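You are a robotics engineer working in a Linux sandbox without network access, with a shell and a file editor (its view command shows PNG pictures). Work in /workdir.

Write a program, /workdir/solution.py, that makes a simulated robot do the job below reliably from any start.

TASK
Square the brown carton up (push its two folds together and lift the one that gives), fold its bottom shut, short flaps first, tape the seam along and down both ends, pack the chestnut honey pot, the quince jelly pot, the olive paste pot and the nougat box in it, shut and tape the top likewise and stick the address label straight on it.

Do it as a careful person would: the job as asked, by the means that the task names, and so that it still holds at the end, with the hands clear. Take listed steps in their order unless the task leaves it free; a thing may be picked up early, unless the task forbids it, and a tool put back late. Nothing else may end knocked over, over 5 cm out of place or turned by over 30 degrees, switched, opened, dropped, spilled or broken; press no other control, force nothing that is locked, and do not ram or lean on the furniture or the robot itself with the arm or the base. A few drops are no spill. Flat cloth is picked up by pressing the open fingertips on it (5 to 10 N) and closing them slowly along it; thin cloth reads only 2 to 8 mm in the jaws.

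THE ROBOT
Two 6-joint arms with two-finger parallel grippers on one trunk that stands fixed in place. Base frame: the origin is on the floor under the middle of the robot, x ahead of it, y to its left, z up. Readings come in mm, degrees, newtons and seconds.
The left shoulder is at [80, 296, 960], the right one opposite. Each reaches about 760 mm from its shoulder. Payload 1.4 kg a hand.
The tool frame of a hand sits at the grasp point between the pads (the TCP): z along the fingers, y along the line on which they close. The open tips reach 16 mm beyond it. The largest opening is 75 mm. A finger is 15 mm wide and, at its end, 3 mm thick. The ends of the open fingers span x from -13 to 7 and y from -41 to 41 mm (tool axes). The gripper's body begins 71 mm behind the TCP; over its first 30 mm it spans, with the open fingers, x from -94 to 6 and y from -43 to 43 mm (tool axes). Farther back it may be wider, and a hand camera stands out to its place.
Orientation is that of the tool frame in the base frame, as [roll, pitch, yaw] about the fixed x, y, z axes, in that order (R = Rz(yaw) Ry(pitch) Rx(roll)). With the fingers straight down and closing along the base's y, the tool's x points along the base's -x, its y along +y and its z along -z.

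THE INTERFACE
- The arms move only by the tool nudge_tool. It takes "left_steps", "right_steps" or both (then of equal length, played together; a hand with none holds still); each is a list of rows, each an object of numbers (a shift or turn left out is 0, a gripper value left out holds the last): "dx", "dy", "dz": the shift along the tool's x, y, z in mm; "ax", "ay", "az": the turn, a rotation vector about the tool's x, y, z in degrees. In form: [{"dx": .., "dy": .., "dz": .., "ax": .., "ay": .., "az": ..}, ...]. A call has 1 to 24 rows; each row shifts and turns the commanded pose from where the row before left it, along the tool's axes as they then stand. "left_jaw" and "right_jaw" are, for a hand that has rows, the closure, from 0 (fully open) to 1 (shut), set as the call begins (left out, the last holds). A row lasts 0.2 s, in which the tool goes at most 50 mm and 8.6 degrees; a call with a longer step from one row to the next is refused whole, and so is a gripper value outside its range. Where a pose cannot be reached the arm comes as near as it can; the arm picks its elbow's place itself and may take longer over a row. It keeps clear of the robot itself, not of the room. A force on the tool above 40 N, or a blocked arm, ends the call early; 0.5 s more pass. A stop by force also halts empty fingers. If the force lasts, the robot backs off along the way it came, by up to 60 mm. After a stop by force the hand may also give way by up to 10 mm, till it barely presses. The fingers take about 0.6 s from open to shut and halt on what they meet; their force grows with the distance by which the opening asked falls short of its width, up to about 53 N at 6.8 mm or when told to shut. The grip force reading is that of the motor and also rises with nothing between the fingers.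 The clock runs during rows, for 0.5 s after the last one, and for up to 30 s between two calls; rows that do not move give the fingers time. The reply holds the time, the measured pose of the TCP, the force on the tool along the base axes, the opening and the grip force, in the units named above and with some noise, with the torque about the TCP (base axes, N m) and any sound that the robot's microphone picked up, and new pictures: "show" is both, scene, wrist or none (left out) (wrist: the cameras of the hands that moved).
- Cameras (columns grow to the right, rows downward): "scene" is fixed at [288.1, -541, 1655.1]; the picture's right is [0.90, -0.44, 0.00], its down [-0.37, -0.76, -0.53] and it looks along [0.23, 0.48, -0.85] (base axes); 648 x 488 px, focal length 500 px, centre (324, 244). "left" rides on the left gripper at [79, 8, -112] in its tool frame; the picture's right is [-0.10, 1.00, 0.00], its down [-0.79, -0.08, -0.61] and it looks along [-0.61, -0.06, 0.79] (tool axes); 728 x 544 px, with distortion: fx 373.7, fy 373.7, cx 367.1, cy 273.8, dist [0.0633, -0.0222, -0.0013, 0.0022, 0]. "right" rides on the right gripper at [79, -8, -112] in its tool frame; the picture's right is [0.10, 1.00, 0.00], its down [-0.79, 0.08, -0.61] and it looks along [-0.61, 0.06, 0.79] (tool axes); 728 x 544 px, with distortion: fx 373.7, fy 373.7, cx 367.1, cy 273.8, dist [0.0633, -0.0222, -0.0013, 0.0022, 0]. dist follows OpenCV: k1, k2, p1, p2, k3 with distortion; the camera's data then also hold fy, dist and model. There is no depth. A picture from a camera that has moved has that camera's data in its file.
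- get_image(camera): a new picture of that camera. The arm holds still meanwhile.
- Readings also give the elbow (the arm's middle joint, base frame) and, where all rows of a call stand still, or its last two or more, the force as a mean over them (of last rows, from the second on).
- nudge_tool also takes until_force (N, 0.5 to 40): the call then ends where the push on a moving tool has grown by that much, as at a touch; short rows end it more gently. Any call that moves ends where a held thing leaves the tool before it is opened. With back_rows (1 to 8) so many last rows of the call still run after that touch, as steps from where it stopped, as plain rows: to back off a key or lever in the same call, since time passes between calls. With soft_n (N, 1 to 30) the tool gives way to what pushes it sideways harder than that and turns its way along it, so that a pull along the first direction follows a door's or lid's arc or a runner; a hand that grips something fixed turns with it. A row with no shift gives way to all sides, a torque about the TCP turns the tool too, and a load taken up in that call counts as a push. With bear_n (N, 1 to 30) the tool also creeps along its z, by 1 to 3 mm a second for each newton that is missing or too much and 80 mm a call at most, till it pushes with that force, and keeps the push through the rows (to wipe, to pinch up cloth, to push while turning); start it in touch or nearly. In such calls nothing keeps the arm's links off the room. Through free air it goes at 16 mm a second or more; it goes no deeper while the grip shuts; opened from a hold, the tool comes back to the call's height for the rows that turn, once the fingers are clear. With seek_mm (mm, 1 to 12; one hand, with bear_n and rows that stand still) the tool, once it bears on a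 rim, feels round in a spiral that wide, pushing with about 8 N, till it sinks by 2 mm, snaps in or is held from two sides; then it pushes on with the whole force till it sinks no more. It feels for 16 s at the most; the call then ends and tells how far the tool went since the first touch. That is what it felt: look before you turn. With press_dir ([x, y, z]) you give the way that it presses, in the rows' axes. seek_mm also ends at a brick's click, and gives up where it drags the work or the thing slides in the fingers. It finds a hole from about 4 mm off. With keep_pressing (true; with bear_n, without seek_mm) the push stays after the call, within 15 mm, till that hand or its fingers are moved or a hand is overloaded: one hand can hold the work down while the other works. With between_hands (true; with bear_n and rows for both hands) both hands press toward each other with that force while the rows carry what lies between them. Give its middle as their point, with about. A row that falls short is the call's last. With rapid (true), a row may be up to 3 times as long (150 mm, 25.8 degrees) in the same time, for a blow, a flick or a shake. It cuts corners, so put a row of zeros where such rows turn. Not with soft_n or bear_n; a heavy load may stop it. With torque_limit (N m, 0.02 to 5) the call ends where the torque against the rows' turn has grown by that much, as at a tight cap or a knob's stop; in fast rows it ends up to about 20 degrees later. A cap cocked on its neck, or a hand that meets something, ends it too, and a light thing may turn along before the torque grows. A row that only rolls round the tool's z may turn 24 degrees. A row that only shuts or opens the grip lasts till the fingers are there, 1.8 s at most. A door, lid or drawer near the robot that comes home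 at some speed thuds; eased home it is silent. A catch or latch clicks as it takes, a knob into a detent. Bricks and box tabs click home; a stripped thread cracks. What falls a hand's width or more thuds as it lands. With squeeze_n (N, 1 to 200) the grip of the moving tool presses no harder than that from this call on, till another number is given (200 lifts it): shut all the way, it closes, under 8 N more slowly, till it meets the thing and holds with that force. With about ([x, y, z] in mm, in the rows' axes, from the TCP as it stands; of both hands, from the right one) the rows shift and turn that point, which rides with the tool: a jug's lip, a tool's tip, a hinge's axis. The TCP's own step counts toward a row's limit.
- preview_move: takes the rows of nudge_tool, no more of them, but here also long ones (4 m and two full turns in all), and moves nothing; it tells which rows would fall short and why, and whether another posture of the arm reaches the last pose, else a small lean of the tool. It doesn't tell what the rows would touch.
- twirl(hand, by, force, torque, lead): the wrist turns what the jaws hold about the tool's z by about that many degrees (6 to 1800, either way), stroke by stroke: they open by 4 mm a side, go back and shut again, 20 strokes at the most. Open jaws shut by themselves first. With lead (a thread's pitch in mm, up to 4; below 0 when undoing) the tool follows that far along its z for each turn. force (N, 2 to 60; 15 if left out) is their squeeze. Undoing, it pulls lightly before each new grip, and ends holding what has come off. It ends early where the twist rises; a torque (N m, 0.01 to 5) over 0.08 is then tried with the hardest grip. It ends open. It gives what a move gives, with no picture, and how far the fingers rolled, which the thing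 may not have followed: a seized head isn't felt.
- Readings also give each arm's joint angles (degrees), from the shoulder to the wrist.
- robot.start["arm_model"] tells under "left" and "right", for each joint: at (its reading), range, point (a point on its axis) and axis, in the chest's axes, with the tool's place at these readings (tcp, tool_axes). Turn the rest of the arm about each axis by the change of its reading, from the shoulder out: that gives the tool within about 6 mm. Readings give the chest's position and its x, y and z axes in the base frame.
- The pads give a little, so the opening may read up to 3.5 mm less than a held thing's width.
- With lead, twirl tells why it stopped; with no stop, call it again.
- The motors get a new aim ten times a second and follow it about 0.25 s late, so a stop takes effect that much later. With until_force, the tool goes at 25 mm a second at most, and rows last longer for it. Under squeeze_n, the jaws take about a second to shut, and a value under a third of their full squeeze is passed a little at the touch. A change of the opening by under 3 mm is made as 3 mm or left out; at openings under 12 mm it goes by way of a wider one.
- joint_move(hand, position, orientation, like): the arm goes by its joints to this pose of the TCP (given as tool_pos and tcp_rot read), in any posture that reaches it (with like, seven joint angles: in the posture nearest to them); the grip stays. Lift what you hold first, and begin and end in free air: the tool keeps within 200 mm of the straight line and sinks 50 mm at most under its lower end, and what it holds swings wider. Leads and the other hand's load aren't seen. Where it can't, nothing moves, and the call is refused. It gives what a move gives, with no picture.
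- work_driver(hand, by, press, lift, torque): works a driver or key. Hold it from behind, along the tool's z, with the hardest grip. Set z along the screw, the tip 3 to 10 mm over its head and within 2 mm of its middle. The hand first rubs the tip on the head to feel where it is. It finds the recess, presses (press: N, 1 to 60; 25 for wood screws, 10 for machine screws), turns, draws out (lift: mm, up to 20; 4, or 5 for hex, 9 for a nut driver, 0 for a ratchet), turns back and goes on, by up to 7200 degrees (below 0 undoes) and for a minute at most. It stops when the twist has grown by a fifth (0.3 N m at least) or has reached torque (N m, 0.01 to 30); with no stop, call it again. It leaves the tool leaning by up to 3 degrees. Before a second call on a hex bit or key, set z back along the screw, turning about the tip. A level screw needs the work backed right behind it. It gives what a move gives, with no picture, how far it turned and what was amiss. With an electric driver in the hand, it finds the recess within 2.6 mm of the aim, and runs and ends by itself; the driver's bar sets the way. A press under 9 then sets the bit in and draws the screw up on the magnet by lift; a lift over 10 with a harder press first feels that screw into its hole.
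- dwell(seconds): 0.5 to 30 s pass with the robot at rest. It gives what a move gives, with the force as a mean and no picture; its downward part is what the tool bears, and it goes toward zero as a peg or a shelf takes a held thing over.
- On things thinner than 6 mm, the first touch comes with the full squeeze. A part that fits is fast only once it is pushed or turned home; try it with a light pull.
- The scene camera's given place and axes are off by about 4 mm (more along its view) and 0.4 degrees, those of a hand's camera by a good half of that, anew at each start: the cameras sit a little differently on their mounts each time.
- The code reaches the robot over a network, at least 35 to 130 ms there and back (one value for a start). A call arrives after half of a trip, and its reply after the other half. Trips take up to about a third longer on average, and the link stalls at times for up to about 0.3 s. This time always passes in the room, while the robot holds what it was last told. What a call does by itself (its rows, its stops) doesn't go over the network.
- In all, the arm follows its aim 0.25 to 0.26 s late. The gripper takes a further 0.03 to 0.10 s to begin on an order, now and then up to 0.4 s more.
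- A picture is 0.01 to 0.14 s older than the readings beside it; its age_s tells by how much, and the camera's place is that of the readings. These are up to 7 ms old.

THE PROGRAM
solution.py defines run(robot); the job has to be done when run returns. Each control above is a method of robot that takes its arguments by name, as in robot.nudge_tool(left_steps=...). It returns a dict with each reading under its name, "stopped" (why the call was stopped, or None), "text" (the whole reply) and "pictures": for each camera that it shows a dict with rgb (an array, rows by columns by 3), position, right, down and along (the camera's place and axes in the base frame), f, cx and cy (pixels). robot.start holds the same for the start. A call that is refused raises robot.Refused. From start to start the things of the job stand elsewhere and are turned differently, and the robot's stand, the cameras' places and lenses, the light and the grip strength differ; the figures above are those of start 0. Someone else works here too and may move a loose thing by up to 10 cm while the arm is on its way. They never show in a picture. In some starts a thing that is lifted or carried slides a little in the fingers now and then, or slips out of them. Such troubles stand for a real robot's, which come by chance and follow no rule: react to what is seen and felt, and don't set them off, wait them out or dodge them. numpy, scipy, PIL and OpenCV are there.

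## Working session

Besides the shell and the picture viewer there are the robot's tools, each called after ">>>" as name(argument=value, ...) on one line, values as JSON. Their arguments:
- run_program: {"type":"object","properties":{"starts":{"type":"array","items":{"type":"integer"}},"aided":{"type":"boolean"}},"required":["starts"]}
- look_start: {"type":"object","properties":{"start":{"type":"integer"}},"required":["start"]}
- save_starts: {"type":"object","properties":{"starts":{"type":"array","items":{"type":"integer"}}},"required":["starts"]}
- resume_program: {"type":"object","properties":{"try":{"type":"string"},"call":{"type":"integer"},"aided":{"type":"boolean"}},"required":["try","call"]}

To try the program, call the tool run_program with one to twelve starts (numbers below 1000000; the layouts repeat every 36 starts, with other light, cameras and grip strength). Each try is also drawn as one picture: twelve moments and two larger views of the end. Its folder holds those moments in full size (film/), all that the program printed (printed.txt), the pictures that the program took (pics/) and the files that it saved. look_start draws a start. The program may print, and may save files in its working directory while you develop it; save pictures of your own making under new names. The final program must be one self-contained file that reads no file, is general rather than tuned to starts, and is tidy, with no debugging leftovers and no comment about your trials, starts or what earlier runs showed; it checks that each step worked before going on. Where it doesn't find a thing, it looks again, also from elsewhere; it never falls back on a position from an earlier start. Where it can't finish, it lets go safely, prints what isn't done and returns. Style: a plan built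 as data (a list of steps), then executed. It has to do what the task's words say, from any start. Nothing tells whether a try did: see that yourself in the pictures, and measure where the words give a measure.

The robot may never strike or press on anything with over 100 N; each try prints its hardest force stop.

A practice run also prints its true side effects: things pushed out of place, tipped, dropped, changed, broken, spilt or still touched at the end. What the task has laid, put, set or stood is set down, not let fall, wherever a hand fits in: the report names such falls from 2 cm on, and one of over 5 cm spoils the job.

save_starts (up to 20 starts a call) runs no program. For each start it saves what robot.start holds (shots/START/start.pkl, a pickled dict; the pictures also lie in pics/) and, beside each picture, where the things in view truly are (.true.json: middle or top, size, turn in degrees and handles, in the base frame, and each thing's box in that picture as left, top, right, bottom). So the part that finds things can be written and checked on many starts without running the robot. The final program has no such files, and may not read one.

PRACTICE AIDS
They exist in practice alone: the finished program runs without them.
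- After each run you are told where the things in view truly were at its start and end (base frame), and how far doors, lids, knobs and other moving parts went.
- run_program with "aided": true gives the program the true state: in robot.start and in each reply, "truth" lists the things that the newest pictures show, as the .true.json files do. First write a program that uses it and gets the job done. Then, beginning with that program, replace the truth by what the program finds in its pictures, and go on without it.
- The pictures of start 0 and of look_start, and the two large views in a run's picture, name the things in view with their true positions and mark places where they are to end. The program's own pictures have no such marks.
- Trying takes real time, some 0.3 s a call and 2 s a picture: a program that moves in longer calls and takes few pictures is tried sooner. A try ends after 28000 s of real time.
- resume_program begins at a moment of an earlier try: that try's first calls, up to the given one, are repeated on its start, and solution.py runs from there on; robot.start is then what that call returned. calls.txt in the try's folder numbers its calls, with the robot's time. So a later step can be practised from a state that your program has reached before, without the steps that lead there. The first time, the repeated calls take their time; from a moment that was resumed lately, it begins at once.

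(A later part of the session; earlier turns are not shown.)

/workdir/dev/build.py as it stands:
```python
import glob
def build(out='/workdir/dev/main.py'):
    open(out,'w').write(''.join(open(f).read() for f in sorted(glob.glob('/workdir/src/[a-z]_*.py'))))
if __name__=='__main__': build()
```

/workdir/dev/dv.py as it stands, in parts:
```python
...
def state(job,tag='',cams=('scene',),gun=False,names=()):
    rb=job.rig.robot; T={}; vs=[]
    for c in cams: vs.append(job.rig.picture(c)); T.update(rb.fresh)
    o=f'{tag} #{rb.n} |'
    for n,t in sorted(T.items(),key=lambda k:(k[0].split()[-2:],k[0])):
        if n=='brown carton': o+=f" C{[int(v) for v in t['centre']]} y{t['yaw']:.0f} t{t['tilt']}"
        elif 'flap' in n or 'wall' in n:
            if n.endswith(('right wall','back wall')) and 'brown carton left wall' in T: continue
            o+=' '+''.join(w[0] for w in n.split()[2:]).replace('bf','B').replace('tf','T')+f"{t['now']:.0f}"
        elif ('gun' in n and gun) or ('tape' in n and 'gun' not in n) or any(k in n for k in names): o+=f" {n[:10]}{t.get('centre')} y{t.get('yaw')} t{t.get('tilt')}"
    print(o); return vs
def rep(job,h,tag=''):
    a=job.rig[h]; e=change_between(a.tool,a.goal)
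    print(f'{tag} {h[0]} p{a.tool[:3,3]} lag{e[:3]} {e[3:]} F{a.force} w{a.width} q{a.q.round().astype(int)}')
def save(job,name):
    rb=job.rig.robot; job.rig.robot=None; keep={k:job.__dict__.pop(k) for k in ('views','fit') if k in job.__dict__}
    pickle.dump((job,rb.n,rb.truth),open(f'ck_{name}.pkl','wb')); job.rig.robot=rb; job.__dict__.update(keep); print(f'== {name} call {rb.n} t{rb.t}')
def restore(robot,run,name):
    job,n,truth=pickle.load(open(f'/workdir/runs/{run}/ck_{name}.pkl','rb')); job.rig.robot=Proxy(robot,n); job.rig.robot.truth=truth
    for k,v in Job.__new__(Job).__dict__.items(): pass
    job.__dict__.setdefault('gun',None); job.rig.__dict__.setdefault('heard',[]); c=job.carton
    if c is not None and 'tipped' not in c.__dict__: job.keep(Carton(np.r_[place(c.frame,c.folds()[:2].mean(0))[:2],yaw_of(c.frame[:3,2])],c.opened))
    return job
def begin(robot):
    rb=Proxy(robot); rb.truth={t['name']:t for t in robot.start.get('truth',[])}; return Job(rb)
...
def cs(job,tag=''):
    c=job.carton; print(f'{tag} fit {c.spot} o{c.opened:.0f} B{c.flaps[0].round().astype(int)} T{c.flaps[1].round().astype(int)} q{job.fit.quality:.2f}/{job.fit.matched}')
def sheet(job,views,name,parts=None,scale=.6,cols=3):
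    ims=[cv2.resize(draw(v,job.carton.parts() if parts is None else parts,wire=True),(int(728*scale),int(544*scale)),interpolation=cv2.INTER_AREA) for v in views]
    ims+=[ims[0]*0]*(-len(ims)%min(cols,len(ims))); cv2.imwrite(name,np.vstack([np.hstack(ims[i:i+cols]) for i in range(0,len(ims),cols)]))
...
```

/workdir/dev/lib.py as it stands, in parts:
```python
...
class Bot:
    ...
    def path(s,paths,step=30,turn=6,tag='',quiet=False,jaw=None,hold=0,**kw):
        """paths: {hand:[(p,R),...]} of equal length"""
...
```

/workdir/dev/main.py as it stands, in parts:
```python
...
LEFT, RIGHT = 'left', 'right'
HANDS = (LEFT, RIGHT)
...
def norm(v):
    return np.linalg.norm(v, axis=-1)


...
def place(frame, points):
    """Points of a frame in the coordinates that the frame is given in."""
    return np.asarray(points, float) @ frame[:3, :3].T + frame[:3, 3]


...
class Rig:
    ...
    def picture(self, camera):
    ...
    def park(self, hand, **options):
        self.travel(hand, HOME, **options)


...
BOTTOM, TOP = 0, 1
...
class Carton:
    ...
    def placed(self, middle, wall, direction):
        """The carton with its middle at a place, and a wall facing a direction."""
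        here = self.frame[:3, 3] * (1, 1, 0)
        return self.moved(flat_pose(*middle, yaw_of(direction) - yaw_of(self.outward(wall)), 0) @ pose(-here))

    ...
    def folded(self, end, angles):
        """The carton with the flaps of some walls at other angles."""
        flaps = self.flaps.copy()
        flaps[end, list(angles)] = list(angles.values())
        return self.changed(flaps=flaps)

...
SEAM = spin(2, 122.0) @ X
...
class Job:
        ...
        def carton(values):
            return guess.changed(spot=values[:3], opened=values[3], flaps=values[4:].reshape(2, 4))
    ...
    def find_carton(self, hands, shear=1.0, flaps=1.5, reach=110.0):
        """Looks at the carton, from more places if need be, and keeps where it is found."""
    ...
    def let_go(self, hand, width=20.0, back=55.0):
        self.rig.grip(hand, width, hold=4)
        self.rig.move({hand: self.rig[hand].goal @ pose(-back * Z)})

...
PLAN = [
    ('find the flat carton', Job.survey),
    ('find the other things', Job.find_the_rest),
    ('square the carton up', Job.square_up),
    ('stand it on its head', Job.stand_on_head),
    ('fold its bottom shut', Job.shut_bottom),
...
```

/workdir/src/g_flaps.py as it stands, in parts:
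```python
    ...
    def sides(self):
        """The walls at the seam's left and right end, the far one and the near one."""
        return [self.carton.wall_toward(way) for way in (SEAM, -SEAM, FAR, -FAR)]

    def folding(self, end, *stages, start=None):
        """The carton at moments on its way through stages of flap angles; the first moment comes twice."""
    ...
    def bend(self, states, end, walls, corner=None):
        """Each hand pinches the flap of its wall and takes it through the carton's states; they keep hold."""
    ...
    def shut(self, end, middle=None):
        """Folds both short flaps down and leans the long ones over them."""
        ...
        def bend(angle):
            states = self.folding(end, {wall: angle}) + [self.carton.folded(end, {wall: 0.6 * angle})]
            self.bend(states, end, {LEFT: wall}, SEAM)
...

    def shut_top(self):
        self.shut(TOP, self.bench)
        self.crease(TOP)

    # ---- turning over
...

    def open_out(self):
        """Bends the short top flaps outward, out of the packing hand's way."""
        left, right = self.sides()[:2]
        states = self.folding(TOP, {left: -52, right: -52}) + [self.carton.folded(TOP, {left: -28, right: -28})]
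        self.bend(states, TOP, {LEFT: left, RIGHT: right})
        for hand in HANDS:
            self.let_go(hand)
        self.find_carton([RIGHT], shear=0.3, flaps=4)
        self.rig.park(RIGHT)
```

```bash
cd /workdir && python - <<'E'
p='src/g_flaps.py'; s=open(p).read()
s=s.replace('''    def shut_top(self):
        self.shut(TOP, self.bench)
''','''    def shut_top(self):
        self.swing_short_flaps(18, -2, self.bench)
        self.shut(TOP, self.bench)
''')
a=s.index("    def open_out")
s=s[:a]+'''    def swing_short_flaps(self, angle, rest, middle):
        """Both hands bend the short top flaps to an angle, from which they spring back, and draw the carton to a place."""
        left, right = self.sides()[:2]
        states = self.folding(TOP, {left: angle, right: angle}) + [self.carton.folded(TOP, {left: rest, right: rest})]
        self.bend(states + states[-1:] + [states[-1].placed(middle, left, SEAM)] * 2, TOP, {LEFT: left, RIGHT: right})
        for hand in HANDS:
            self.let_go(hand)
        self.rig.park(LEFT)
        self.find_carton([RIGHT], shear=0.3, flaps=5)

    def open_out(self):
        self.swing_short_flaps(-52, -28, self.packing)
        self.rig.park(RIGHT)
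'''
s=s.replace("states + states[-1:] + [states[-1].placed","states + [states[-1].placed")
open(p,'w').write(s)
E
python dev/build.py; cd dev; export OMP_NUM_THREADS=1 OPENBLAS_NUM_THREADS=1; timeout 570 python sim.py 2>&1 | cut -c1-200
```

```text
0 ok [473c 3898r 61p 36s aside1 b[ 420 -120] p[405 -55]]
1 pack the nougat box: the left hand has no room at [586. 194. 846.] @pack/carry/_c [276c 2276r 41p 21s aside0 b[ 420 -120] p[380 -55]]
2 pack the nougat box: the left hand has no room at [555. 183. 846.] @pack/carry/_c [309c 2487r 41p 21s aside3 b[ 420 -120] p[380 -60]]
3 stick the label on: the left hand has no room at [415.  94. 797.] @stick_label/_c [429c 3600r 61p 41s aside0 b[ 420 -120] p[380 -55]]
4 stick the label on: the left hand has no room at [415.  87. 798.] @stick_label/_c [461c 3762r 61p 39s aside3 b[ 420 -120] p[380 -55]]
5 ok [471c 3869r 61p 36s aside1 b[ 420 -120] p[380 -55]]
6 ok [472c 3917r 61p 43s aside1 b[ 390 -120] p[380 -55]]
7 stick the label on: the left hand has no room at [502.  44. 797.] @stick_label/_c [464c 3794r 61p 39s aside3 b[ 420 -120] p[405 -55]]
8 ok [475c 3938r 61p 38s aside1 b[ 420 -120] p[380 -55]]
9 stick the label on: the left hand has no room at [529. -39. 797.] @stick_label/_c [461c 3813r 61p 39s aside3 b[ 420 -120] p[380 -55]]
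10 tape its bottom: no clear way for the right hand @seal/tape [147c 1399r 33p 16s aside2 b[ 420 -120] p[380 -55]]
11 ok [483c 4024r 61p 38s aside2 b[ 420 -120] p[380 -55]]
12 stick the label on: the left hand has no room at [492. 103. 795.] @stick_label/_c [463c 3842r 61p 41s aside3 b[ 420 -120] p[380 -55]]
13 ok [482c 3991r 61p 40s aside2 b[ 420 -120] p[380 -55]]
14 ok [488c 4009r 61p 38s aside2 b[ 420 -120] p[380 -55]]
15 stick the label on: the left hand has no room at [464.  88. 798.] @stick_label/_c [450c 3775r 61p 41s aside2 b[ 420 -120] p[380 -55]]
16 ok [482c 3971r 61p 40s aside2 b[ 420 -120] p[380 -55]]
17 ok [497c 4023r 61p 39s aside3 b[ 420 -120] p[380 -55]]
18 ok [481c 3934r 61p 40s aside2 b[ 420 -120] p[380 -55]]
19 pack the nougat box: the left hand has no room at [356. 156. 846.] @pack/carry/_c [293c 2447r 39p 24s aside2 b[ 395 -135] p[355 -75]]
20 fold its top shut: the right hand has no room at [ 410. -238.  905.] @shut_top/swing_short_flaps/bend/pick/_c [321c 2639r 41p 30s aside3 b[ 420 -120] p[405 -55]]
21 tape its bottom: the right hand does not reach [ 471. -585.  799.] @seal/take_gun/grasp [131c 1198r 31p 15s aside2 b[ 420 -120] p[405 -55]]
22 pack the olive paste pot: the left hand has no room at [599. 177. 842.] @pack/carry/_c [285c 2330r 41p 21s aside2 b[ 420 -120] p[405 -55]]
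23 ok [481c 3909r 61p 48s aside2 b[ 420 -120] p[380 -55]]
24 fold its top shut: the left hand has no room at [247. -74. 921.] @shut_top/shut/lean_long_flap/first_possible/bend/bend/pick/_c [352c 2952r 49p 50s aside2 b[ 385 -140] p[350 -85]]
25 stick the label on: the left hand has no room at [424. 123. 797.] @stick_label/_c [450c 3734r 61p 47s aside2 b[ 420 -120] p[380 -55]]
26 fold its top shut: the right hand has no room at [ 475. -205.  918.] @shut_top/swing_short_flaps/bend/pick/_c [285c 2382r 41p 29s aside0 b[ 420 -120] p[405 -55]]
27 fold its top shut: the right hand has no room at [ 484. -182.  916.] @shut_top/swing_short_flaps/bend/pick/_c [321c 2625r 41p 28s aside3 b[ 420 -120] p[380 -55]]
28 ok [473c 3911r 61p 39s aside1 b[ 420 -120] p[380 -55]]
29 stick the label on: the left hand has no room at [530.   6. 796.] @stick_label/_c [453c 3734r 61p 47s aside2 b[ 420 -120] p[380 -55]]
30 tape its bottom: the right hand does not reach [ 550. -471.  799.] @seal/take_gun/grasp [110c 1085r 31p 15s aside0 b[ 455 -120] p[455 -55]]
```

```bash
cd /workdir && cat > dev/runner.py <<'E'
from dv import *
import contextlib
def brief(job,tag,cams=('scene',)):
    rb=job.rig.robot; T={}
    for c in cams: job.rig.picture(c); T.update(rb.fresh)
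    o=f'   [{tag}] #{rb.n}'
    for n,t in sorted(T.items(),key=lambda k:(k[0].split()[-2:],k[0])):
        c=[int(v) for v in t.get('centre',[])]
        if n=='brown carton': o+=f" C{c} y{t['yaw']:.0f} t{t['tilt']}"
        elif 'flap' in n or n.endswith('left wall'): o+=' '+''.join(w[0] for w in n.split()[2:]).replace('bf','B').replace('tf','T')+f"{t['now']:.0f}"
        elif c and 'carton' not in n:
            key=(c,round(t.get('yaw',0)),t.get('tilt',0)); was=SEEN.get(n); SEEN[n]=key
            if was is not None and (norm(np.subtract(c,was[0]))>3 or abs(key[2]-was[2])>3): o+=f" !{n[:12]}{c} y{key[1]} t{key[2]}"
    print(o.replace(', ',','))
SEEN={}
def hook(job,tag,*a):
    if isinstance(tag,str):
        if job.rig.robot.truth: brief(job,tag)
        if tag in('pinned','raised','held'):
            for h in HANDS: rep(job,h,'      ')
_fc=Job.find_carton
def fc(job,*a,**k):
    try: return _fc(job,*a,**k)
    except Trouble: sheet(job,job.views,'lost.png'); raise
    finally: cs(job,f'   #{job.rig.robot.n}')
Job.find_carton=fc
def go(robot,resume=None,until=None,plan=None):
    main.HOOK=hook; t=time.time(); plan=plan or PLAN; msg='done'
    with open('log.txt','w',buffering=1) as f, contextlib.redirect_stdout(f):
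        if resume: job=restore(robot,resume[0],str(resume[1])); first=resume[1]+1; job.views=[]
        else: job=begin(robot); first=0
        for n,tr in job.rig.robot.truth.items():
            if 'centre' in tr: SEEN[n]=([int(v) for v in tr['centre']],round(tr.get('yaw',0)),tr.get('tilt',0))
        for k,(name,step,*a) in list(enumerate(plan))[first:until]:
            print(f'>> {k} {name} {time.time()-t:.0f}s')
            try: job.attempt(step,*a) if hasattr(job,'attempt') else step(job,*a)
            except Exception as e:
                msg=f'{k} {name}: {e!r} @'+'/'.join(f'{x.name}' for x in traceback.extract_tb(e.__traceback__)[1:]); print(msg)
                if not isinstance(e,Trouble): traceback.print_exc(file=f)
                brief(job,'fail',('scene',LEFT,RIGHT)); break
            if k and job.rig.robot.truth: brief(job,'end')
            save(job,str(k))
    print(msg,f'{time.time()-t:.0f}s cpu{time.process_time():.0f}')
    return job
E
cat > solution.py <<'E'
import os; os.environ['OPENBLAS_NUM_THREADS']='1'
import sys; sys.path.insert(0,'/workdir/dev')
from runner import *
def run(robot): go(robot)
E
```

```text
(no output)
```

>>> run_program(starts=[0,5,13,17], aided=true)

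```text
start 0: the program ran to its end; ended at 284 s after 163 calls; force stops 0; side effects: none; picture: runs/077_start0/film.png
truly, at the start (base frame, mm): brown carton middle [441.0, -71.0, 722.0], turned -73.0 degrees; chestnut honey pot middle [611.0, 291.0, 753.0], turned 149.0 degrees; brown carton inside top [398.0, -84.0, 803.0], turned -73.0 degrees; quince jelly pot middle [414.0, 142.0, 753.0], turned -2.0 degrees; olive paste pot middle [475.0, 221.0, 753.0], turned -7.0 degrees; nougat box middle [464.0, 318.0, 755.0], turned 105.0 degrees; address label middle [606.0, 160.0, 795.0], turned -95.0 degrees; brown carton left bottom flap middle [348.0, -68.0, 728.0], turned to 0.0 degrees (shut 90.0, open 0.0); brown carton front bottom flap middle [353.0, -98.0, 722.0], turned to 0.0 degrees (shut 90.0, open 0.0); brown carton left wall middle [432.0, -42.0, 728.0], turned to 2.0 degrees (shut 90.0, open 0.0); brown carton back bottom flap middle [400.0, -251.0, 731.0], turned to 0.0 degrees (shut 90.0, open 0.0); brown carton left top flap middle [515.0, -17.0, 728.0], turned to 0.0 degrees (shut 90.0, open 0.0); brown carton front top flap middle [528.0, -45.0, 722.0], turned to 0.0 degrees (shut 90.0, open 0.0); brown carton back wall middle [487.0, -224.0, 731.0], turned to 178.0 degrees (shut 90.0, open 0.0); brown carton back top flap middle [575.0, -197.0, 731.0], turned to 0.0 degrees (shut 90.0, open 0.0); label feeder middle [632.0, 158.0, 757.0], turned -95.0 degrees
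truly, at the end (base frame, mm): brown carton middle [538.0, -35.0, 722.0], turned -121.0 degrees; chestnut honey pot middle [611.0, 291.0, 753.0], turned 149.0 degrees; brown carton inside top [500.0, -12.0, 803.0], turned -121.0 degrees; quince jelly pot middle [414.0, 416.0, 753.0], turned 124.0 degrees; olive paste pot middle [475.0, 221.0, 753.0], turned -7.0 degrees; nougat box middle [464.0, 318.0, 755.0], turned 105.0 degrees; address label middle [606.0, 160.0, 795.0], turned -95.0 degrees; brown carton right bottom flap middle [364.0, -152.0, 725.0], turned to 0.8 degrees (shut 90.0, open 0.0); brown carton back bottom flap middle [377.0, -124.0, 732.0], turned to -1.0 degrees (shut 90.0, open 0.0); brown carton right wall middle [439.0, -197.0, 725.0], turned to 2.0 degrees (shut 90.0, open 0.0); brown carton back wall middle [455.0, -171.0, 731.0], turned to 178.0 degrees (shut 90.0, open 0.0)
truly, parts that move: brown carton left bottom flap turns from 90 (shut) to 0 (open) degrees: 0 at the start, -0.9 to 0.5 on the way, -0.9 at the end; brown carton front bottom flap turns from 90 (shut) to 0 (open) degrees: 0 at the start, 0 to 1.4 on the way, 0.8 at the end; brown carton left wall turns from 90 (shut) to 0 (open) degrees: 2 at the start, 2 to 2 on the way, 2 at the end; brown carton back bottom flap turns from 90 (shut) to 0 (open) degrees: 0 at the start, -1 to 1.5 on the way, -1 at the end; brown carton left top flap turns from 90 (shut) to 0 (open) degrees: 0 at the start, -0.3 to 0 on the way, -0.3 at the end; brown carton front top flap turns from 90 (shut) to 0 (open) degrees: 0 at the start, 0 to 0.7 on the way, 0.7 at the end; brown carton back wall turns from 90 (shut) to 0 (open) degrees: 178 at the start, 178 to 178 on the way, 178 at the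 end; brown carton back top flap turns from 90 (shut) to 0 (open) degrees: 0 at the start, -0.8 to 0 on the way, -0.8 at the end
2 square the carton up: Trouble('the carton is not to be seen as it should be') @square_up/fc/find_carton 236s cpu24

start 5: the program ran to its end; ended at 233 s after 134 calls; force stops 0; side effects: none; picture: runs/077_start5/film.png
truly, at the start (base frame, mm): brown carton middle [368.0, -72.0, 722.0], turned -85.0 degrees; chestnut honey pot middle [424.0, 147.0, 753.0], turned -100.0 degrees; brown carton inside top [324.0, -76.0, 803.0], turned -85.0 degrees; quince jelly pot middle [435.0, 317.0, 753.0], turned -91.0 degrees; olive paste pot middle [496.0, 233.0, 753.0], turned 62.0 degrees; nougat box middle [328.0, 273.0, 755.0], turned -130.0 degrees; address label middle [591.0, 113.0, 795.0], turned -116.0 degrees; brown carton left bottom flap middle [279.0, -49.0, 728.0], turned to 0.0 degrees (shut 90.0, open 0.0); brown carton front bottom flap middle [277.0, -79.0, 722.0], turned to 0.0 degrees (shut 90.0, open 0.0); brown carton left wall middle [366.0, -42.0, 728.0], turned to 2.0 degrees (shut 90.0, open 0.0); brown carton left top flap middle [453.0, -35.0, 728.0], turned to 0.0 degrees (shut 90.0, open 0.0); brown carton back bottom flap middle [290.0, -239.0, 731.0], turned to 0.0 degrees (shut 90.0, open 0.0); brown carton front top flap middle [459.0, -65.0, 722.0], turned to 0.0 degrees (shut 90.0, open 0.0); brown carton back wall middle [381.0, -232.0, 731.0], turned to 178.0 degrees (shut 90.0, open 0.0); brown carton right bottom flap middle [296.0, -269.0, 725.0], turned to -0.0 degrees (shut 90.0, open 0.0); brown carton right wall middle [383.0, -262.0, 725.0], turned to 2.0 degrees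 (shut 90.0, open 0.0)
truly, at the end (base frame, mm): brown carton middle [511.0, -84.0, 722.0], turned -110.0 degrees; chestnut honey pot middle [415.0, 417.0, 753.0], turned -132.0 degrees; brown carton inside top [469.0, -69.0, 803.0], turned -110.0 degrees; quince jelly pot middle [435.0, 317.0, 753.0], turned -91.0 degrees; olive paste pot middle [496.0, 233.0, 753.0], turned 62.0 degrees; nougat box middle [328.0, 273.0, 755.0], turned -130.0 degrees; address label middle [591.0, 113.0, 795.0], turned -116.0 degrees; brown carton back bottom flap middle [370.0, -203.0, 732.0], turned to -0.9 degrees (shut 90.0, open 0.0); brown carton front bottom flap middle [425.0, -53.0, 722.0], turned to 0.3 degrees (shut 90.0, open 0.0); brown carton left bottom flap middle [439.0, -26.0, 728.0], turned to -0.0 degrees (shut 90.0, open 0.0); brown carton right bottom flap middle [364.0, -232.0, 725.0], turned to 0.9 degrees (shut 90.0, open 0.0); brown carton back wall middle [456.0, -234.0, 731.0], turned to 178.0 degrees (shut 90.0, open 0.0); brown carton left wall middle [521.0, -56.0, 728.0], turned to 2.0 degrees (shut 90.0, open 0.0); brown carton right wall middle [446.0, -263.0, 725.0], turned to 2.0 degrees (shut 90.0, open 0.0); brown carton left top flap middle [604.0, -86.0, 729.0], turned to -0.8 degrees (shut 90.0, open 0.0); brown carton back top flap middle [542.0, -265.0, 731.0], turned to 0.1 degrees (shut 90.0, open 0.0)
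truly, parts that move: brown carton left bottom flap turns from 90 (shut) to 0 (open) degrees: 0 at the start, 0 to 0.5 on the way, -0 at the end; brown carton front bottom flap turns from 90 (shut) to 0 (open) degrees: 0 at the start, 0 to 0.3 on the way, 0.3 at the end; brown carton left wall turns from 90 (shut) to 0 (open) degrees: 2 at the start, 2 to 2 on the way, 2 at the end; brown carton left top flap turns from 90 (shut) to 0 (open) degrees: 0 at the start, -0.8 to 0 on the way, -0.8 at the end; brown carton back bottom flap turns from 90 (shut) to 0 (open) degrees: 0 at the start, -0.9 to 0 on the way, -0.9 at the end; brown carton front top flap turns from 90 (shut) to 0 (open) degrees: 0 at the start, 0 to 0.7 on the way, 0.7 at the end; brown carton back wall turns from 90 (shut) to 0 (open) degrees: 178 at the start, 178 to 178 on the way, 178 at the end; brown carton right bottom flap turns from 90 (shut) to 0 (open) degrees: -0 at the start, -0 to 0.9 on the way, 0.9 at the end
3 stand it on its head: NoRoom('the right hand has no room at [375. -31. 729.]') @stand_on_head/upending/first_possible/tried/pick/_c/choose 185s cpu18

start 13: the program ran to its end; ended at 259 s after 154 calls; force stops 0; side effects: none; picture: runs/077_start13/film.png
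truly, at the start (base frame, mm): brown carton middle [400.0, -224.0, 722.0], turned -101.0 degrees; chestnut honey pot middle [366.0, -6.0, 753.0], turned -16.0 degrees; brown carton inside top [356.0, -215.0, 803.0], turned -101.0 degrees; quince jelly pot middle [385.0, 82.0, 753.0], turned 166.0 degrees; olive paste pot middle [391.0, 177.0, 753.0], turned -12.0 degrees; nougat box middle [553.0, 198.0, 755.0], turned -94.0 degrees; address label middle [573.0, 63.0, 795.0], turned -117.0 degrees; brown carton left bottom flap middle [320.0, -177.0, 728.0], turned to 0.0 degrees (shut 90.0, open 0.0); brown carton front bottom flap middle [310.0, -206.0, 722.0], turned to 0.0 degrees (shut 90.0, open 0.0); brown carton left wall middle [405.0, -194.0, 728.0], turned to 2.0 degrees (shut 90.0, open 0.0); label feeder middle [596.0, 51.0, 757.0], turned -117.0 degrees; brown carton back bottom flap middle [279.0, -363.0, 731.0], turned to 0.0 degrees (shut 90.0, open 0.0); brown carton left top flap middle [491.0, -211.0, 728.0], turned to 0.0 degrees (shut 90.0, open 0.0); brown carton front top flap middle [489.0, -241.0, 722.0], turned to 0.0 degrees (shut 90.0, open 0.0); brown carton right bottom flap middle [277.0, -393.0, 725.0], turned to -0.0 degrees (shut 90.0, open 0.0); brown carton back wall middle [369.0, -381.0, 731.0], turned to 178.0 degrees (shut 90.0, open 0.0)
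truly, at the end (base frame, mm): chestnut honey pot middle [427.0, 340.0, 753.0], turned -71.0 degrees; brown carton inside top [463.0, -90.0, 803.0], turned -109.0 degrees; quince jelly pot middle [473.0, 253.0, 753.0], turned 165.0 degrees; olive paste pot middle [391.0, 177.0, 753.0], turned -12.0 degrees; nougat box middle [553.0, 198.0, 755.0], turned -94.0 degrees; address label middle [573.0, 63.0, 795.0], turned -117.0 degrees; brown carton back bottom flap middle [368.0, -227.0, 731.0], turned to -0.2 degrees (shut 90.0, open 0.0); brown carton right bottom flap middle [362.0, -256.0, 725.0], turned to 0.5 degrees (shut 90.0, open 0.0); brown carton back wall middle [455.0, -256.0, 731.0], turned to 178.0 degrees (shut 90.0, open 0.0); brown carton right wall middle [445.0, -284.0, 725.0], turned to 2.0 degrees (shut 90.0, open 0.0)
truly, parts that move: brown carton left bottom flap turns from 90 (shut) to 0 (open) degrees: 0 at the start, -0.6 to 0.5 on the way, -0.6 at the end; brown carton front bottom flap turns from 90 (shut) to 0 (open) degrees: 0 at the start, 0 to 0.6 on the way, 0.6 at the end; brown carton left wall turns from 90 (shut) to 0 (open) degrees: 2 at the start, 2 to 2 on the way, 2 at the end; brown carton back bottom flap turns from 90 (shut) to 0 (open) degrees: 0 at the start, -0.2 to 0 on the way, -0.2 at the end; brown carton left top flap turns from 90 (shut) to 0 (open) degrees: 0 at the start, 0 to 0.1 on the way, 0.1 at the end; brown carton front top flap turns from 90 (shut) to 0 (open) degrees: 0 at the start, 0 to 0.3 on the way, 0.3 at the end; brown carton right bottom flap turns from 90 (shut) to 0 (open) degrees: -0 at the start, -0.1 to 0.5 on the way, 0.5 at the end; brown carton back wall turns from 90 (shut) to 0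 (open) degrees: 178 at the start, 178 to 178 on the way, 178 at the end
2 square the carton up: Trouble('the carton is not to be seen as it should be') @square_up/fc/find_carton 210s cpu19

start 17: the program ran to its end; ended at 287 s after 169 calls; force stops 0; side effects: none; picture: runs/077_start17/film.png
truly, at the start (base frame, mm): brown carton middle [471.0, -125.0, 722.0], turned -85.0 degrees; chestnut honey pot middle [264.0, 69.0, 753.0], turned 90.0 degrees; brown carton inside top [427.0, -129.0, 803.0], turned -85.0 degrees; quince jelly pot middle [351.0, 48.0, 753.0], turned 109.0 degrees; olive paste pot middle [434.0, 50.0, 753.0], turned 91.0 degrees; nougat box middle [321.0, 197.0, 755.0], turned -134.0 degrees; address label middle [557.0, 117.0, 795.0], turned -120.0 degrees; brown carton left bottom flap middle [382.0, -103.0, 728.0], turned to 0.0 degrees (shut 90.0, open 0.0); brown carton front bottom flap middle [380.0, -134.0, 722.0], turned to 0.0 degrees (shut 90.0, open 0.0); brown carton left wall middle [469.0, -95.0, 728.0], turned to 2.0 degrees (shut 90.0, open 0.0); brown carton back bottom flap middle [395.0, -293.0, 731.0], turned to 0.0 degrees (shut 90.0, open 0.0); label feeder middle [579.0, 104.0, 757.0], turned -120.0 degrees; brown carton back wall middle [486.0, -284.0, 731.0], turned to 178.0 degrees (shut 90.0, open 0.0); brown carton left top flap middle [556.0, -87.0, 728.0], turned to 0.0 degrees (shut 90.0, open 0.0); brown carton front top flap middle [562.0, -117.0, 722.0], turned to 0.0 degrees (shut 90.0, open 0.0); brown carton back top flap middle [577.0, -276.0, 731.0], turned to 0.0 degrees (shut 90.0, open 0.0)
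truly, at the end (base frame, mm): chestnut honey pot middle [428.0, 229.0, 753.0], turned 79.0 degrees; brown carton inside top [469.0, -73.0, 804.0], turned -115.0 degrees; quince jelly pot middle [428.0, 369.0, 753.0], turned -123.0 degrees; olive paste pot middle [393.0, 125.0, 753.0], turned 90.0 degrees; nougat box middle [321.0, 197.0, 755.0], turned -134.0 degrees; address label middle [557.0, 117.0, 795.0], turned -120.0 degrees; brown carton back bottom flap middle [360.0, -198.0, 731.0], turned to 0.6 degrees (shut 90.0, open 0.0); brown carton back wall middle [442.0, -236.0, 731.0], turned to 178.0 degrees (shut 90.0, open 0.0); brown carton back top flap middle [525.0, -275.0, 731.0], turned to 0.0 degrees (shut 90.0, open 0.0)
truly, parts that move: brown carton left bottom flap turns from 90 (shut) to 0 (open) degrees: 0 at the start, 0 to 0.5 on the way, 0.3 at the end; brown carton front bottom flap turns from 90 (shut) to 0 (open) degrees: 0 at the start, 0 to 0 on the way, 0 at the end; brown carton left wall turns from 90 (shut) to 0 (open) degrees: 2 at the start, 2 to 2 on the way, 2 at the end; brown carton back bottom flap turns from 90 (shut) to 0 (open) degrees: 0 at the start, 0 to 0.6 on the way, 0.6 at the end; brown carton back wall turns from 90 (shut) to 0 (open) degrees: 178 at the start, 178 to 178 on the way, 178 at the end; brown carton left top flap turns from 90 (shut) to 0 (open) degrees: 0 at the start, 0 to 0 on the way, 0 at the end; brown carton front top flap turns from 90 (shut) to 0 (open) degrees: 0 at the start, 0 to 0.1 on the way, 0.1 at the end; brown carton back top flap turns from 90 (shut) to 0 (open) degrees: 0 at the start, 0 to 0 on the way, 0 at the end
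2 square the carton up: Trouble('the carton is not to be seen as it should be') @square_up/fc/find_carton 234s cpu19
```

```bash
cd /workdir/runs; for s in 0 5 13 17; do echo "--$s"; grep -v "WHY\|clear per\|gaps\|^==" 077_start$s/log.txt | cut -c1-150; done
```

```text
--0
>> 0 find the flat carton 0s
>> 1 find the other things 57s
table 298.0 534.0 bench [ 420. -120.] [405. -55.]
   [end] #58 bB0 fB0 lB0 rB-0 C[441,-71,722] y-73 t0 bT0 rT-0
>> 2 square the carton up 85s
right [23.4  8.7 24.1] [417.3  28.6 776.6] [ 83.4  -8.7 -54.5] [ 54.9  24.4 -79.9]
slide [436.9 -73.5  16.7] [481.3 -94.5 -23.6] 25
quince jelly pot [26.5 32.1  0.3] -1.0740531811977263 [  -1.    -1.6 -100. ] [   1.9    0.2 -100. ]
51.2
   [lifted] #65 fB0 lB0 rB-0 C[441,-71,722] y-73 t0 !quince jelly[412,143,818] y-2 t0 lw2 fT0 lT0
   [down] #71 bB0 fB0 rB-0 C[441,-71,722] y-73 t0 !quince jelly[414,416,753] y124 t0 bT0 rT-0
aside quince jelly pot [414.3 413.7]
left [14.7 23.6  4.4] [394.  -56.  747.4] [  7.7   0.6 -99.7] [  7.7   0.6 -99.7]
right [29.1 20.4  0.1] [ 537.3 -273.7  747. ] [  -0.    -0.1 -100. ] [  -0.    -0.1 -100. ]
right [22.3  8.6 24. ] [401.1   3.7 844.9] [ 83.1  -6.8 -55.2] [ 55.7  24.8 -79.3]
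slide [487.1 -98.7 -29.4] [479.4 -89.  -22.7] 25
left [14.  24.5  3.3] [492.2 -23.5 747.1] [  5.5  -1.8 -99.8] [  5.5  -1.8 -99.8]
right [19.6 20.4  0. ] [ 382.3 -328.7  747. ] [  -0.    0. -100.] [  -0.    0. -100.]
   [pinned] #124 bB0 fB-0 lB0 lw2 bT0 fT0 lT0
       l p[352.2 -79.5 741.2] lag[ -6.9   4.2 -13.7] [ 0.8  2.9 -1. ] F[-4.8  2.5 11.5] w0.3 q[ 66  52 103  -6 119 -52]
       r p[ 398.4 -248.6  900.7] lag[2.1 2.7 1.1] [ 0.7 -0.3 -0.6] F[-3.9  0.4  0.2] w0.0 q[ -7  22 104  61  72  79]
   [raised] #146 bB-1 fB1 lB-1 lw2 bT-1 fT1 lT-0
       l p[346.8 -74.9 731.1] lag[-1.6 -0.4 -3.6] [-0.5  0.6 -0.4] F[-2.   1.   2.1] w0.0 q[ 66  52 103  -5 117 -52]
       r p[378.6 -95.4 880.6] lag[ 4.8  0.5 -1.8] [-0.2 -0.4 -0.7] F[-3.2 -1.8  0.9] w0.0 q[ 14  21 118  24  51  45]
   #160 fit [488.7 -92.8 -21.7] o62 B[0 0 0 0] T[0 0 0 0] q0.48/150
2 square the carton up: Trouble('the carton is not to be seen as it should be') @square_up/fc/find_carton
   [fail] #163 bB-1 rB1 C[538,-35,722] y-121 t0
--5
>> 0 find the flat carton 0s
>> 1 find the other things 56s
table 250.0 490.0 bench [ 420. -120.] [380. -55.]
   [end] #58 bB0 rB-0 C[368,-72,722] y-85 t0 bT0 rT-0
>> 2 square the carton up 84s
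right [17.6  8.5 23.9] [393.6   3.3 837.6] [ 82.5  -2.7 -56.4] [ 56.9  25.3 -78.3]
slide [363.6 -72.7   4.4] [474.3 -89.4 -20.5] 26
chestnut honey pot [20.9 24.7  0.9] 7.573641870473573 [ -1.4 -13.1 -99.1] [ -7.9 -10.5 -99.1]
51.2
   [lifted] #65 fB0 lB0 C[368,-72,722] y-85 t0 !chestnut hon[423,147,818] y-100 t0 lw2 fT0 lT0 rT-0
   [down] #71 bB0 rB-0 C[368,-72,722] y-85 t0 !chestnut hon[415,417,753] y-132 t0 bT0 rT-0
aside chestnut honey pot [413.6 414.9]
left [15.  23.9  2.7] [327.2 -32.5 747.3] [ -3.2  -3.4 -99.9] [ -3.2  -3.4 -99.9]
right [47.3 20.4  0. ] [ 340.8 -288.7  747. ] [  -0.    0. -100.] [  -0.    0. -100.]
   [pinned] #104 bB0 fB-0 lB0 rB-0 C[496,-98,722] y-112 t0 lw2 bT0 rT-0
       l p[349.9 -82.6 740.2] lag[ -6.2   3.4 -14. ] [ 0.8  3.1 -0.8] F[-5.3  3.6 11.9] w0.0 q[ 65  51 105  -9 118 -53]
       r p[ 406.  -245.3  918.5] lag[0.2 1.6 0.2] [ 0.5  0.4 -0.6] F[-4.   1.1 -0.2] w0.0 q[-5 27 91 72 74 65]
   [raised] #120 bB-1 fB0 lB-0 rB1 C[511,-84,722] y-110 t0 lw2 fT1 lT-1
       l p[345.9 -81.9 731. ] lag[-2.1  2.6 -4.8] [0.3 0.8 0.2] F[ 0.1 -0.4  2.6] w0.0 q[ 65  52 105  -8 116 -53]
       r p[ 373.8 -113.5  880.5] lag[ 3.8 -1.3 -1.2] [-0.4 -0.1 -0.4] F[-3.3 -1.5  0.6] w0.0 q[ 11  19 118  28  52  43]
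   #130 fit [503.9 -85.6 -20.4] o3 B[ 1  0  0 -1] T[0 0 1 0] q0.98/218
   [end] #131 bB-1 fB0 lB-0 rB1 C[511,-84,722] y-110 t0 lw2 bT0 lT-1
>> 3 stand it on its head 182s
  best room [-3.4 -1.4  0.8 -3.3 12.8] [ 70.2  85.8  96.3 -88.  167.  -88.5]
  best room [-6.  -2.8 -0.5 -5.1 15.9] [ 70.   85.4  99.  -90.7 162.6 -88.9]
  best room [-8.4 -3.8 -1.4 -8.5 19.4] [ 16.7  57.8  13.8  88.1  79.7 -24.3]
3 stand it on its head: NoRoom('the right hand has no room at [375. -31. 729.]') @stand_on_head/upending/first_possible/tried/pick/_c/choose
   [fail] #134 bB-1 fB0 lB-0 rB1 C[511,-84,722] y-110 t0 lw2 bT0 lT-1
--13
>> 0 find the flat carton 0s
>> 1 find the other things 52s
table 258.0 382.0 bench [ 420. -120.] [380. -55.]
   [end] #57 bB0 rB-0 C[400,-224,722] y-101 t0 lw2 bT0 fT0 lT0 rT-0
>> 2 square the carton up 78s
right [16.2  8.7 23.2] [387.6 -46.4 839.8] [ 83.5  -3.7 -54.9] [ 55.3  24.6 -79.6]
slide [ 402.1 -227.7  -11.6] [ 468.8 -137.9  -20.3] 43
chestnut honey pot [14.2 24.3  0.7] 0.09126097797357602 [  -0.2    0.1 -100. ] [  -0.     0.2 -100. ]
51.2
   [lifted] #64 fB0 lB0 C[400,-224,722] y-101 t0 lw2 bT0 lT0 rT-0
   [down] #70 bB0 rB-0 C[400,-224,722] y-101 t0 !chestnut hon[426,340,754] y-71 t0 bT0 rT-0
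aside chestnut honey pot [435.2 334.6]
quince jelly pot [18.5 23.8  8.5] -3.4854719720757004 [ -1.7  -5.8 -99.8] [ -1.7  -5.8 -99.8]
51.3
   [lifted] #80 bB0 lB0 rB-0 C[400,-224,722] y-101 t0 !quince jelly[384,83,819] y166 t0 lw2 bT0 rT-0
   [down] #86 bB0 rB-0 C[400,-224,722] y-101 t0 !quince jelly[473,253,753] y165 t0 bT0 fT0 rT-0
aside quince jelly pot [480.4 245.9]
left [14.5 16.1 17.1] [ 382.7 -140.3  746.9] [ 24.4 -16.4 -95.6] [ 24.4 -16.4 -95.6]
right [47.9 20.4  0. ] [ 371.6 -429.9  747. ] [   0.    0. -100.] [   0.    0. -100.]
   [pinned] #120 bB0 fB-0 lB0 rB-0 C[485,-137,722] y-112 t0 lw2 bT0 fT0 rT-0
       l p[ 348.1 -126.6  739.8] lag[ -5.    4.2 -13.5] [ 0.8  3.  -0.7] F[-5.1  2.7 11.8] w0.0 q[ 68  58  90   1 119 -50]
       r p[ 411.3 -289.4  918.8] lag[-1.5  1.9 -0. ] [ 0.4  0.6 -0.6] F[-4.9  1.5 -0.1] w0.0 q[-12  32  84  76  76  56]
   [raised] #137 bB-0 fB1 lB-1 rB0 C[506,-104,722] y-109 t0 lw2 fT0 lT0
       l p[ 345.8 -124.1  730.9] lag[-2.7  1.7 -4.6] [ 0.2  1.3 -0.1] F[0.1 1.1 3.7] w0.0 q[ 67  58  90   2 118 -50]
       r p[ 374.1 -157.6  877.8] lag[2.9 1.1 0.2] [ 0.3 -0.1 -0.4] F[-2.5 -0.7  2. ] w0.0 q[  2  23 115  37  49  31]
   #151 fit [ 485.9 -142.1  -22. ] o62 B[0 0 0 0] T[0 0 0 0] q0.27/81
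2 square the carton up: Trouble('the carton is not to be seen as it should be') @square_up/fc/find_carton
   [fail] #154 bB-0 rB0 C[506,-104,722] y-109 t0
--17
>> 0 find the flat carton 0s
>> 1 find the other things 53s
table 202.0 438.0 bench [ 420. -120.] [380. -55.]
   [end] #57 bB0 fB0 lB0 rB-0 C[471,-125,722] y-85 t0 bT0 rT-0
>> 2 square the carton up 76s
right [16.1  8.6 23. ] [394.9   8.5 836.9] [ 83.2  -2.2 -55.5] [ 55.9  24.9 -79.1]
slide [ 464.8 -123.5    5.3] [476.8 -83.4 -19.6] 39
chestnut honey pot [26.1 19.6  1.1] 8.59260797153253 [  2.5  14.7 -98.9] [  5.3  14.  -98.9]
51.0
   [lifted] #64 bB0 fB0 lB0 rB-0 C[471,-125,722] y-85 t0 !chestnut hon[265,67,819] y90 t0 lw2
   [down] #70 bB0 lB0 rB-0 C[471,-125,722] y-85 t0 !chestnut hon[428,229,753] y79 t0 lw2 lT0
aside chestnut honey pot [421.  229.2]
quince jelly pot [32.4 18.9  0.5] -1.3507308537790763 [   2.    -1.3 -100. ] [  -0.2    2.3 -100. ]
51.5
   [lifted] #80 bB0 fB0 lB0 rB-0 C[471,-125,722] y-85 t0 !quince jelly[352,47,821] y109 t0 lw2 fT0 lT0
   [down] #86 bB0 fB0 rB-0 C[471,-125,722] y-85 t0 !quince jelly[427,369,754] y-123 t0 bT0 rT-0
aside quince jelly pot [420.4 366.9]
olive paste pot [22.  30.5  9.5] -2.0225663745080595 [  1.1  -3.3 -99.9] [  3.2   1.5 -99.9]
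0.5
   [lifted] #96 bB0 fB0 lB0 rB-0 C[471,-125,722] y-85 t0 lw2 !olive paste [393,125,753] y90 t0 fT0 lT0
   [down] #102 bB0 rB-0 C[471,-125,722] y-85 t0 bT0 lT0 rT-0
aside olive paste pot [522.  265.5]
left [15.3 25.   0.4] [436.8 -41.8 747.1] [  -0.5   -0.5 -100. ] [  -0.5   -0.5 -100. ]
right [19.8 20.4  0. ] [ 457.9 -325.3  747. ] [  -0.    0. -100.] [  -0.    0. -100.]
   [pinned] #137 bB0 fB-0 lB0 C[502,-102,722] y-115 t0 lw2 bT0 fT0 lT0
       l p[355.  -77.5 740.1] lag[ -5.6   4.4 -13.3] [ 1.   3.3 -0.8] F[-3.2  2.6 11.6] w0.0 q[ 66  51 107 -10 119 -55]
       r p[ 408.5 -238.3  918.3] lag[ 1.5  0.8 -0. ] [ 0.5  0.6 -0.7] F[-5.1  0.7 -0.9] w0.0 q[-3 35 79 78 75 59]
   [raised] #152 bB1 fB0 lB0 lw2 bT0 fT0 lT0
       l p[356.4 -72.8 737. ] lag[ -7.1  -0.4 -10.1] [ 0.2  3.1 -1.2] F[1.  2.3 4.8] w0.0 q[ 66  51 107 -10 119 -55]
       r p[ 381.6 -111.5  877.5] lag[ 2.4 -0.7 -0.4] [-0.1 -0.  -0.6] F[-3.9 -1.6  1.5] w0.0 q[ 10  28 108  34  49  44]
   #166 fit [493.3 -99.1 -25.1] o62 B[0 0 0 0] T[0 0 0 0] q0.44/138
2 square the carton up: Trouble('the carton is not to be seen as it should be') @square_up/fc/find_carton
   [fail] #169 bB1 bT0
```

```bash
cd /tmp; for s in 3 7 9 12 25 20 26 27 24 22 19; do echo "--$s"; tail -3 sim_$s.txt | cut -c1-260; done; grep -h "^slide" sim_*.txt | awk '{print $NF}' | tr '\n' ' '
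```

```text
--3
 WHY left reach 834 of 4000 per pt [ 857 1120  987 1391 3676 3696 3721 3724 3721 3721]
  clear per pt [ 17  47  13 796 834 834 834 834 834 834]
  gaps [  0.3  -3.6  11.5  38.1 116.3  86.3  71.3  56.3  41.3  28.3] z [ 95.7  13.2 -25.8] [ 44.1 -45.8 -77.2] [(-4, 'work', 3, 'pt', 1, 'ball', 26), (-2, 'work', 11, 'pt', 1, 'ball', 26), (0, 'trunk', 0, 'pt', 0, 'ball', 7)]
--7
 WHY left reach 1761 of 4000 per pt [1894 2604 2241 2675 3740 3755 3763 3753 3750 3747]
  clear per pt [  97   71   89 1085 1200 1200 1200 1200 1200 1200]
  gaps [ 15.1  26.   28.5  76.3 103.6  73.6  58.6  43.6  28.6  15.6] z [ 78.  -57.6 -24.5] [-23.  -71.8 -65.7] [(15, 'nougat box', 0, 'pt', 0, 'ball', 26), (16, 'work', 10, 'pt', 9, 'ball', 51), (17, 'work', 2, 'pt', 9, 'ball', 51)]
--9
 WHY left reach 1812 of 4000 per pt [2165 2307 2245 2333 3735 3760 3759 3751 3746 3746]
  clear per pt [   0    0    0 1009 1200 1200 1200 1200 1200 1195]
  gaps [-7.9 -5.6 -8.6  8.1 87.5 57.8 43.1 28.4 13.4  0.4] z [ 91.3 -39.4 -10.4] [-26.9 -80.9 -52.3] [(-9, 'work', 11, 'pt', 2, 'ball', 26), (-8, 'quince jelly pot', 0, 'pt', 0, 'ball', 26), (-8, 'work', 3, 'pt', 0, 'ball', 28)]
--12
 WHY left reach 1001 of 4000 per pt [1099 2026 1486 2228 3675 3688 3704 3708 3710 3710]
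  clear per pt [ 278  235  245  949 1001 1001 1001 1001 1001  966]
  gaps [ 45.8  29.6  53.1  94.3 115.7  85.7  70.7  55.7  40.7  27.7] z [ 83.5 -48.7 -25.6] [ 13.6 -63.5 -76. ] [(28, 'work', 10, 'pt', 9, 'ball', 37), (30, 'work', 13, 'pt', 1, 'ball', 36), (31, 'work', 11, 'pt', 9, 'ball', 37)]
--25
 WHY left reach 411 of 4000 per pt [ 432  688  544  906 3683 3701 3702 3700 3696 3693]
  clear per pt [ 34  55 133 411 411 411 411 411 411 380]
  gaps [ 56.1  25.   50.8  98.4 103.1  73.1  58.1  43.1  28.1  15.1] z [ 58.7 -76.7 -25.8] [-25.2 -70.9 -65.9] [(15, 'work', 10, 'pt', 9, 'ball', 51), (17, 'work', 2, 'pt', 9, 'ball', 51), (19, 'work', 11, 'pt', 9, 'ball', 51)]
--20
 WHY right reach 795 of 4000 per pt [ 795  899  977 1055 1104 1122 1076 1084 1084]
  clear per pt [795 793 793 776 718   0 771 771 771]
  gaps [37.9  9.2  9.2  9.2  9.2 -2.5  9.2  9.3  9.3] z [ -2.5  52.  -85.4] [ 19.7  16.3 -96.7] [(-2, 'other', [5, 6, 7]), (9, 'work', 9, 'pt', 3, 'ball', 38), (30, 'work', 10, 'pt', 5, 'ball', 49)]
--26
 WHY right reach 851 of 4000 per pt [ 851  949 1020 1088 1135 1160 1101 1112 1112]
  clear per pt [851 845 845 823 771   0 820 820 820]
  gaps [28.7  5.9  5.9 -2.1 -3.5 -3.8 -2.4 -2.4 -2.4] z [ 53.5  66.3 -52.4] [ 67.1  44.4 -59.3] [(-4, 'work', 8, 'pt', 5, 'ball', 45), (2, 'other', [5, 12, 9]), (6, 'work', 9, 'pt', 4, 'ball', 40)]
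--27
 WHY right reach 862 of 4000 per pt [ 862  971 1059 1112 1152 1162 1117 1075 1075]
  clear per pt [862 858 858 840 791  19 838 838 838]
  gaps [38.   9.2  9.2  9.2  9.2  4.9  9.2  9.2  9.2] z [ -3.3  51.6 -85.6] [ 19.   15.9 -96.9] [(5, 'other', [5, 6, 7]), (6, 'work', 10, 'pt', 5, 'ball', 43), (9, 'work', 9, 'pt', 5, 'ball', 39)]
--24
 WHY left reach 1595 of 4000 per pt [1860 1965 1936 1871 1752 1595 1831]
  clear per pt [ 664 1200 1200 1200 1200  445 1200]
  gaps [4.8 8.8 8.8 8.8 8.8 2.8 8.8] z [ 46.7 -74.8 -47.2] [ 26.  -87.7 -40.4] [(3, 'work', 10, 'pt', 5, 'ball', 47), (5, 'trunk', 0, 'pt', 0, 'ball', 26), (9, 'work', 8, 'pt', 6, 'ball', 41)]
--22
 WHY left reach 421 of 4000 per pt [ 551  684 4000 2326 2092 2180 2002]
  clear per pt [421 405 421 421  87   0   0]
  gaps [48.6 35.2 71.2 16.1  0.1 -4.1 -4.1] z [ 43.8  28.6 -85.3] [ 23.1 -46.9 -85.3] [(-4, 'carton', 11, 'pt', 5, 'ball', 30), (7, 'carton', 10, 'pt', 4, 'ball', 45), (8, 'carton', 2, 'pt', 6, 'ball', 45)]
--19
 WHY left reach 1390 of 4000 per pt [1802 1974 4000 3037 2698 2840 2855]
  clear per pt [ 926  415 1200 1200 1200  625  462]
  gaps [26.  -1.8 78.1 19.4  9.9 -1.7 -1.7] z [ 13.1 -36.  -92.4] [ 20.7 -32.3 -92.4] [(-2, 'carton', 11, 'pt', 1, 'ball', 10), (10, 'carton', 8, 'pt', 6, 'ball', 44), (14, 'carton', 0, 'pt', 6, 'ball', 44)]
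32 108 211 393 29 42 34 28 86 34 88 166 126 25 33 29 136 125 86 29 41 41 128 98 25 45 82 83 34 36 97 
```

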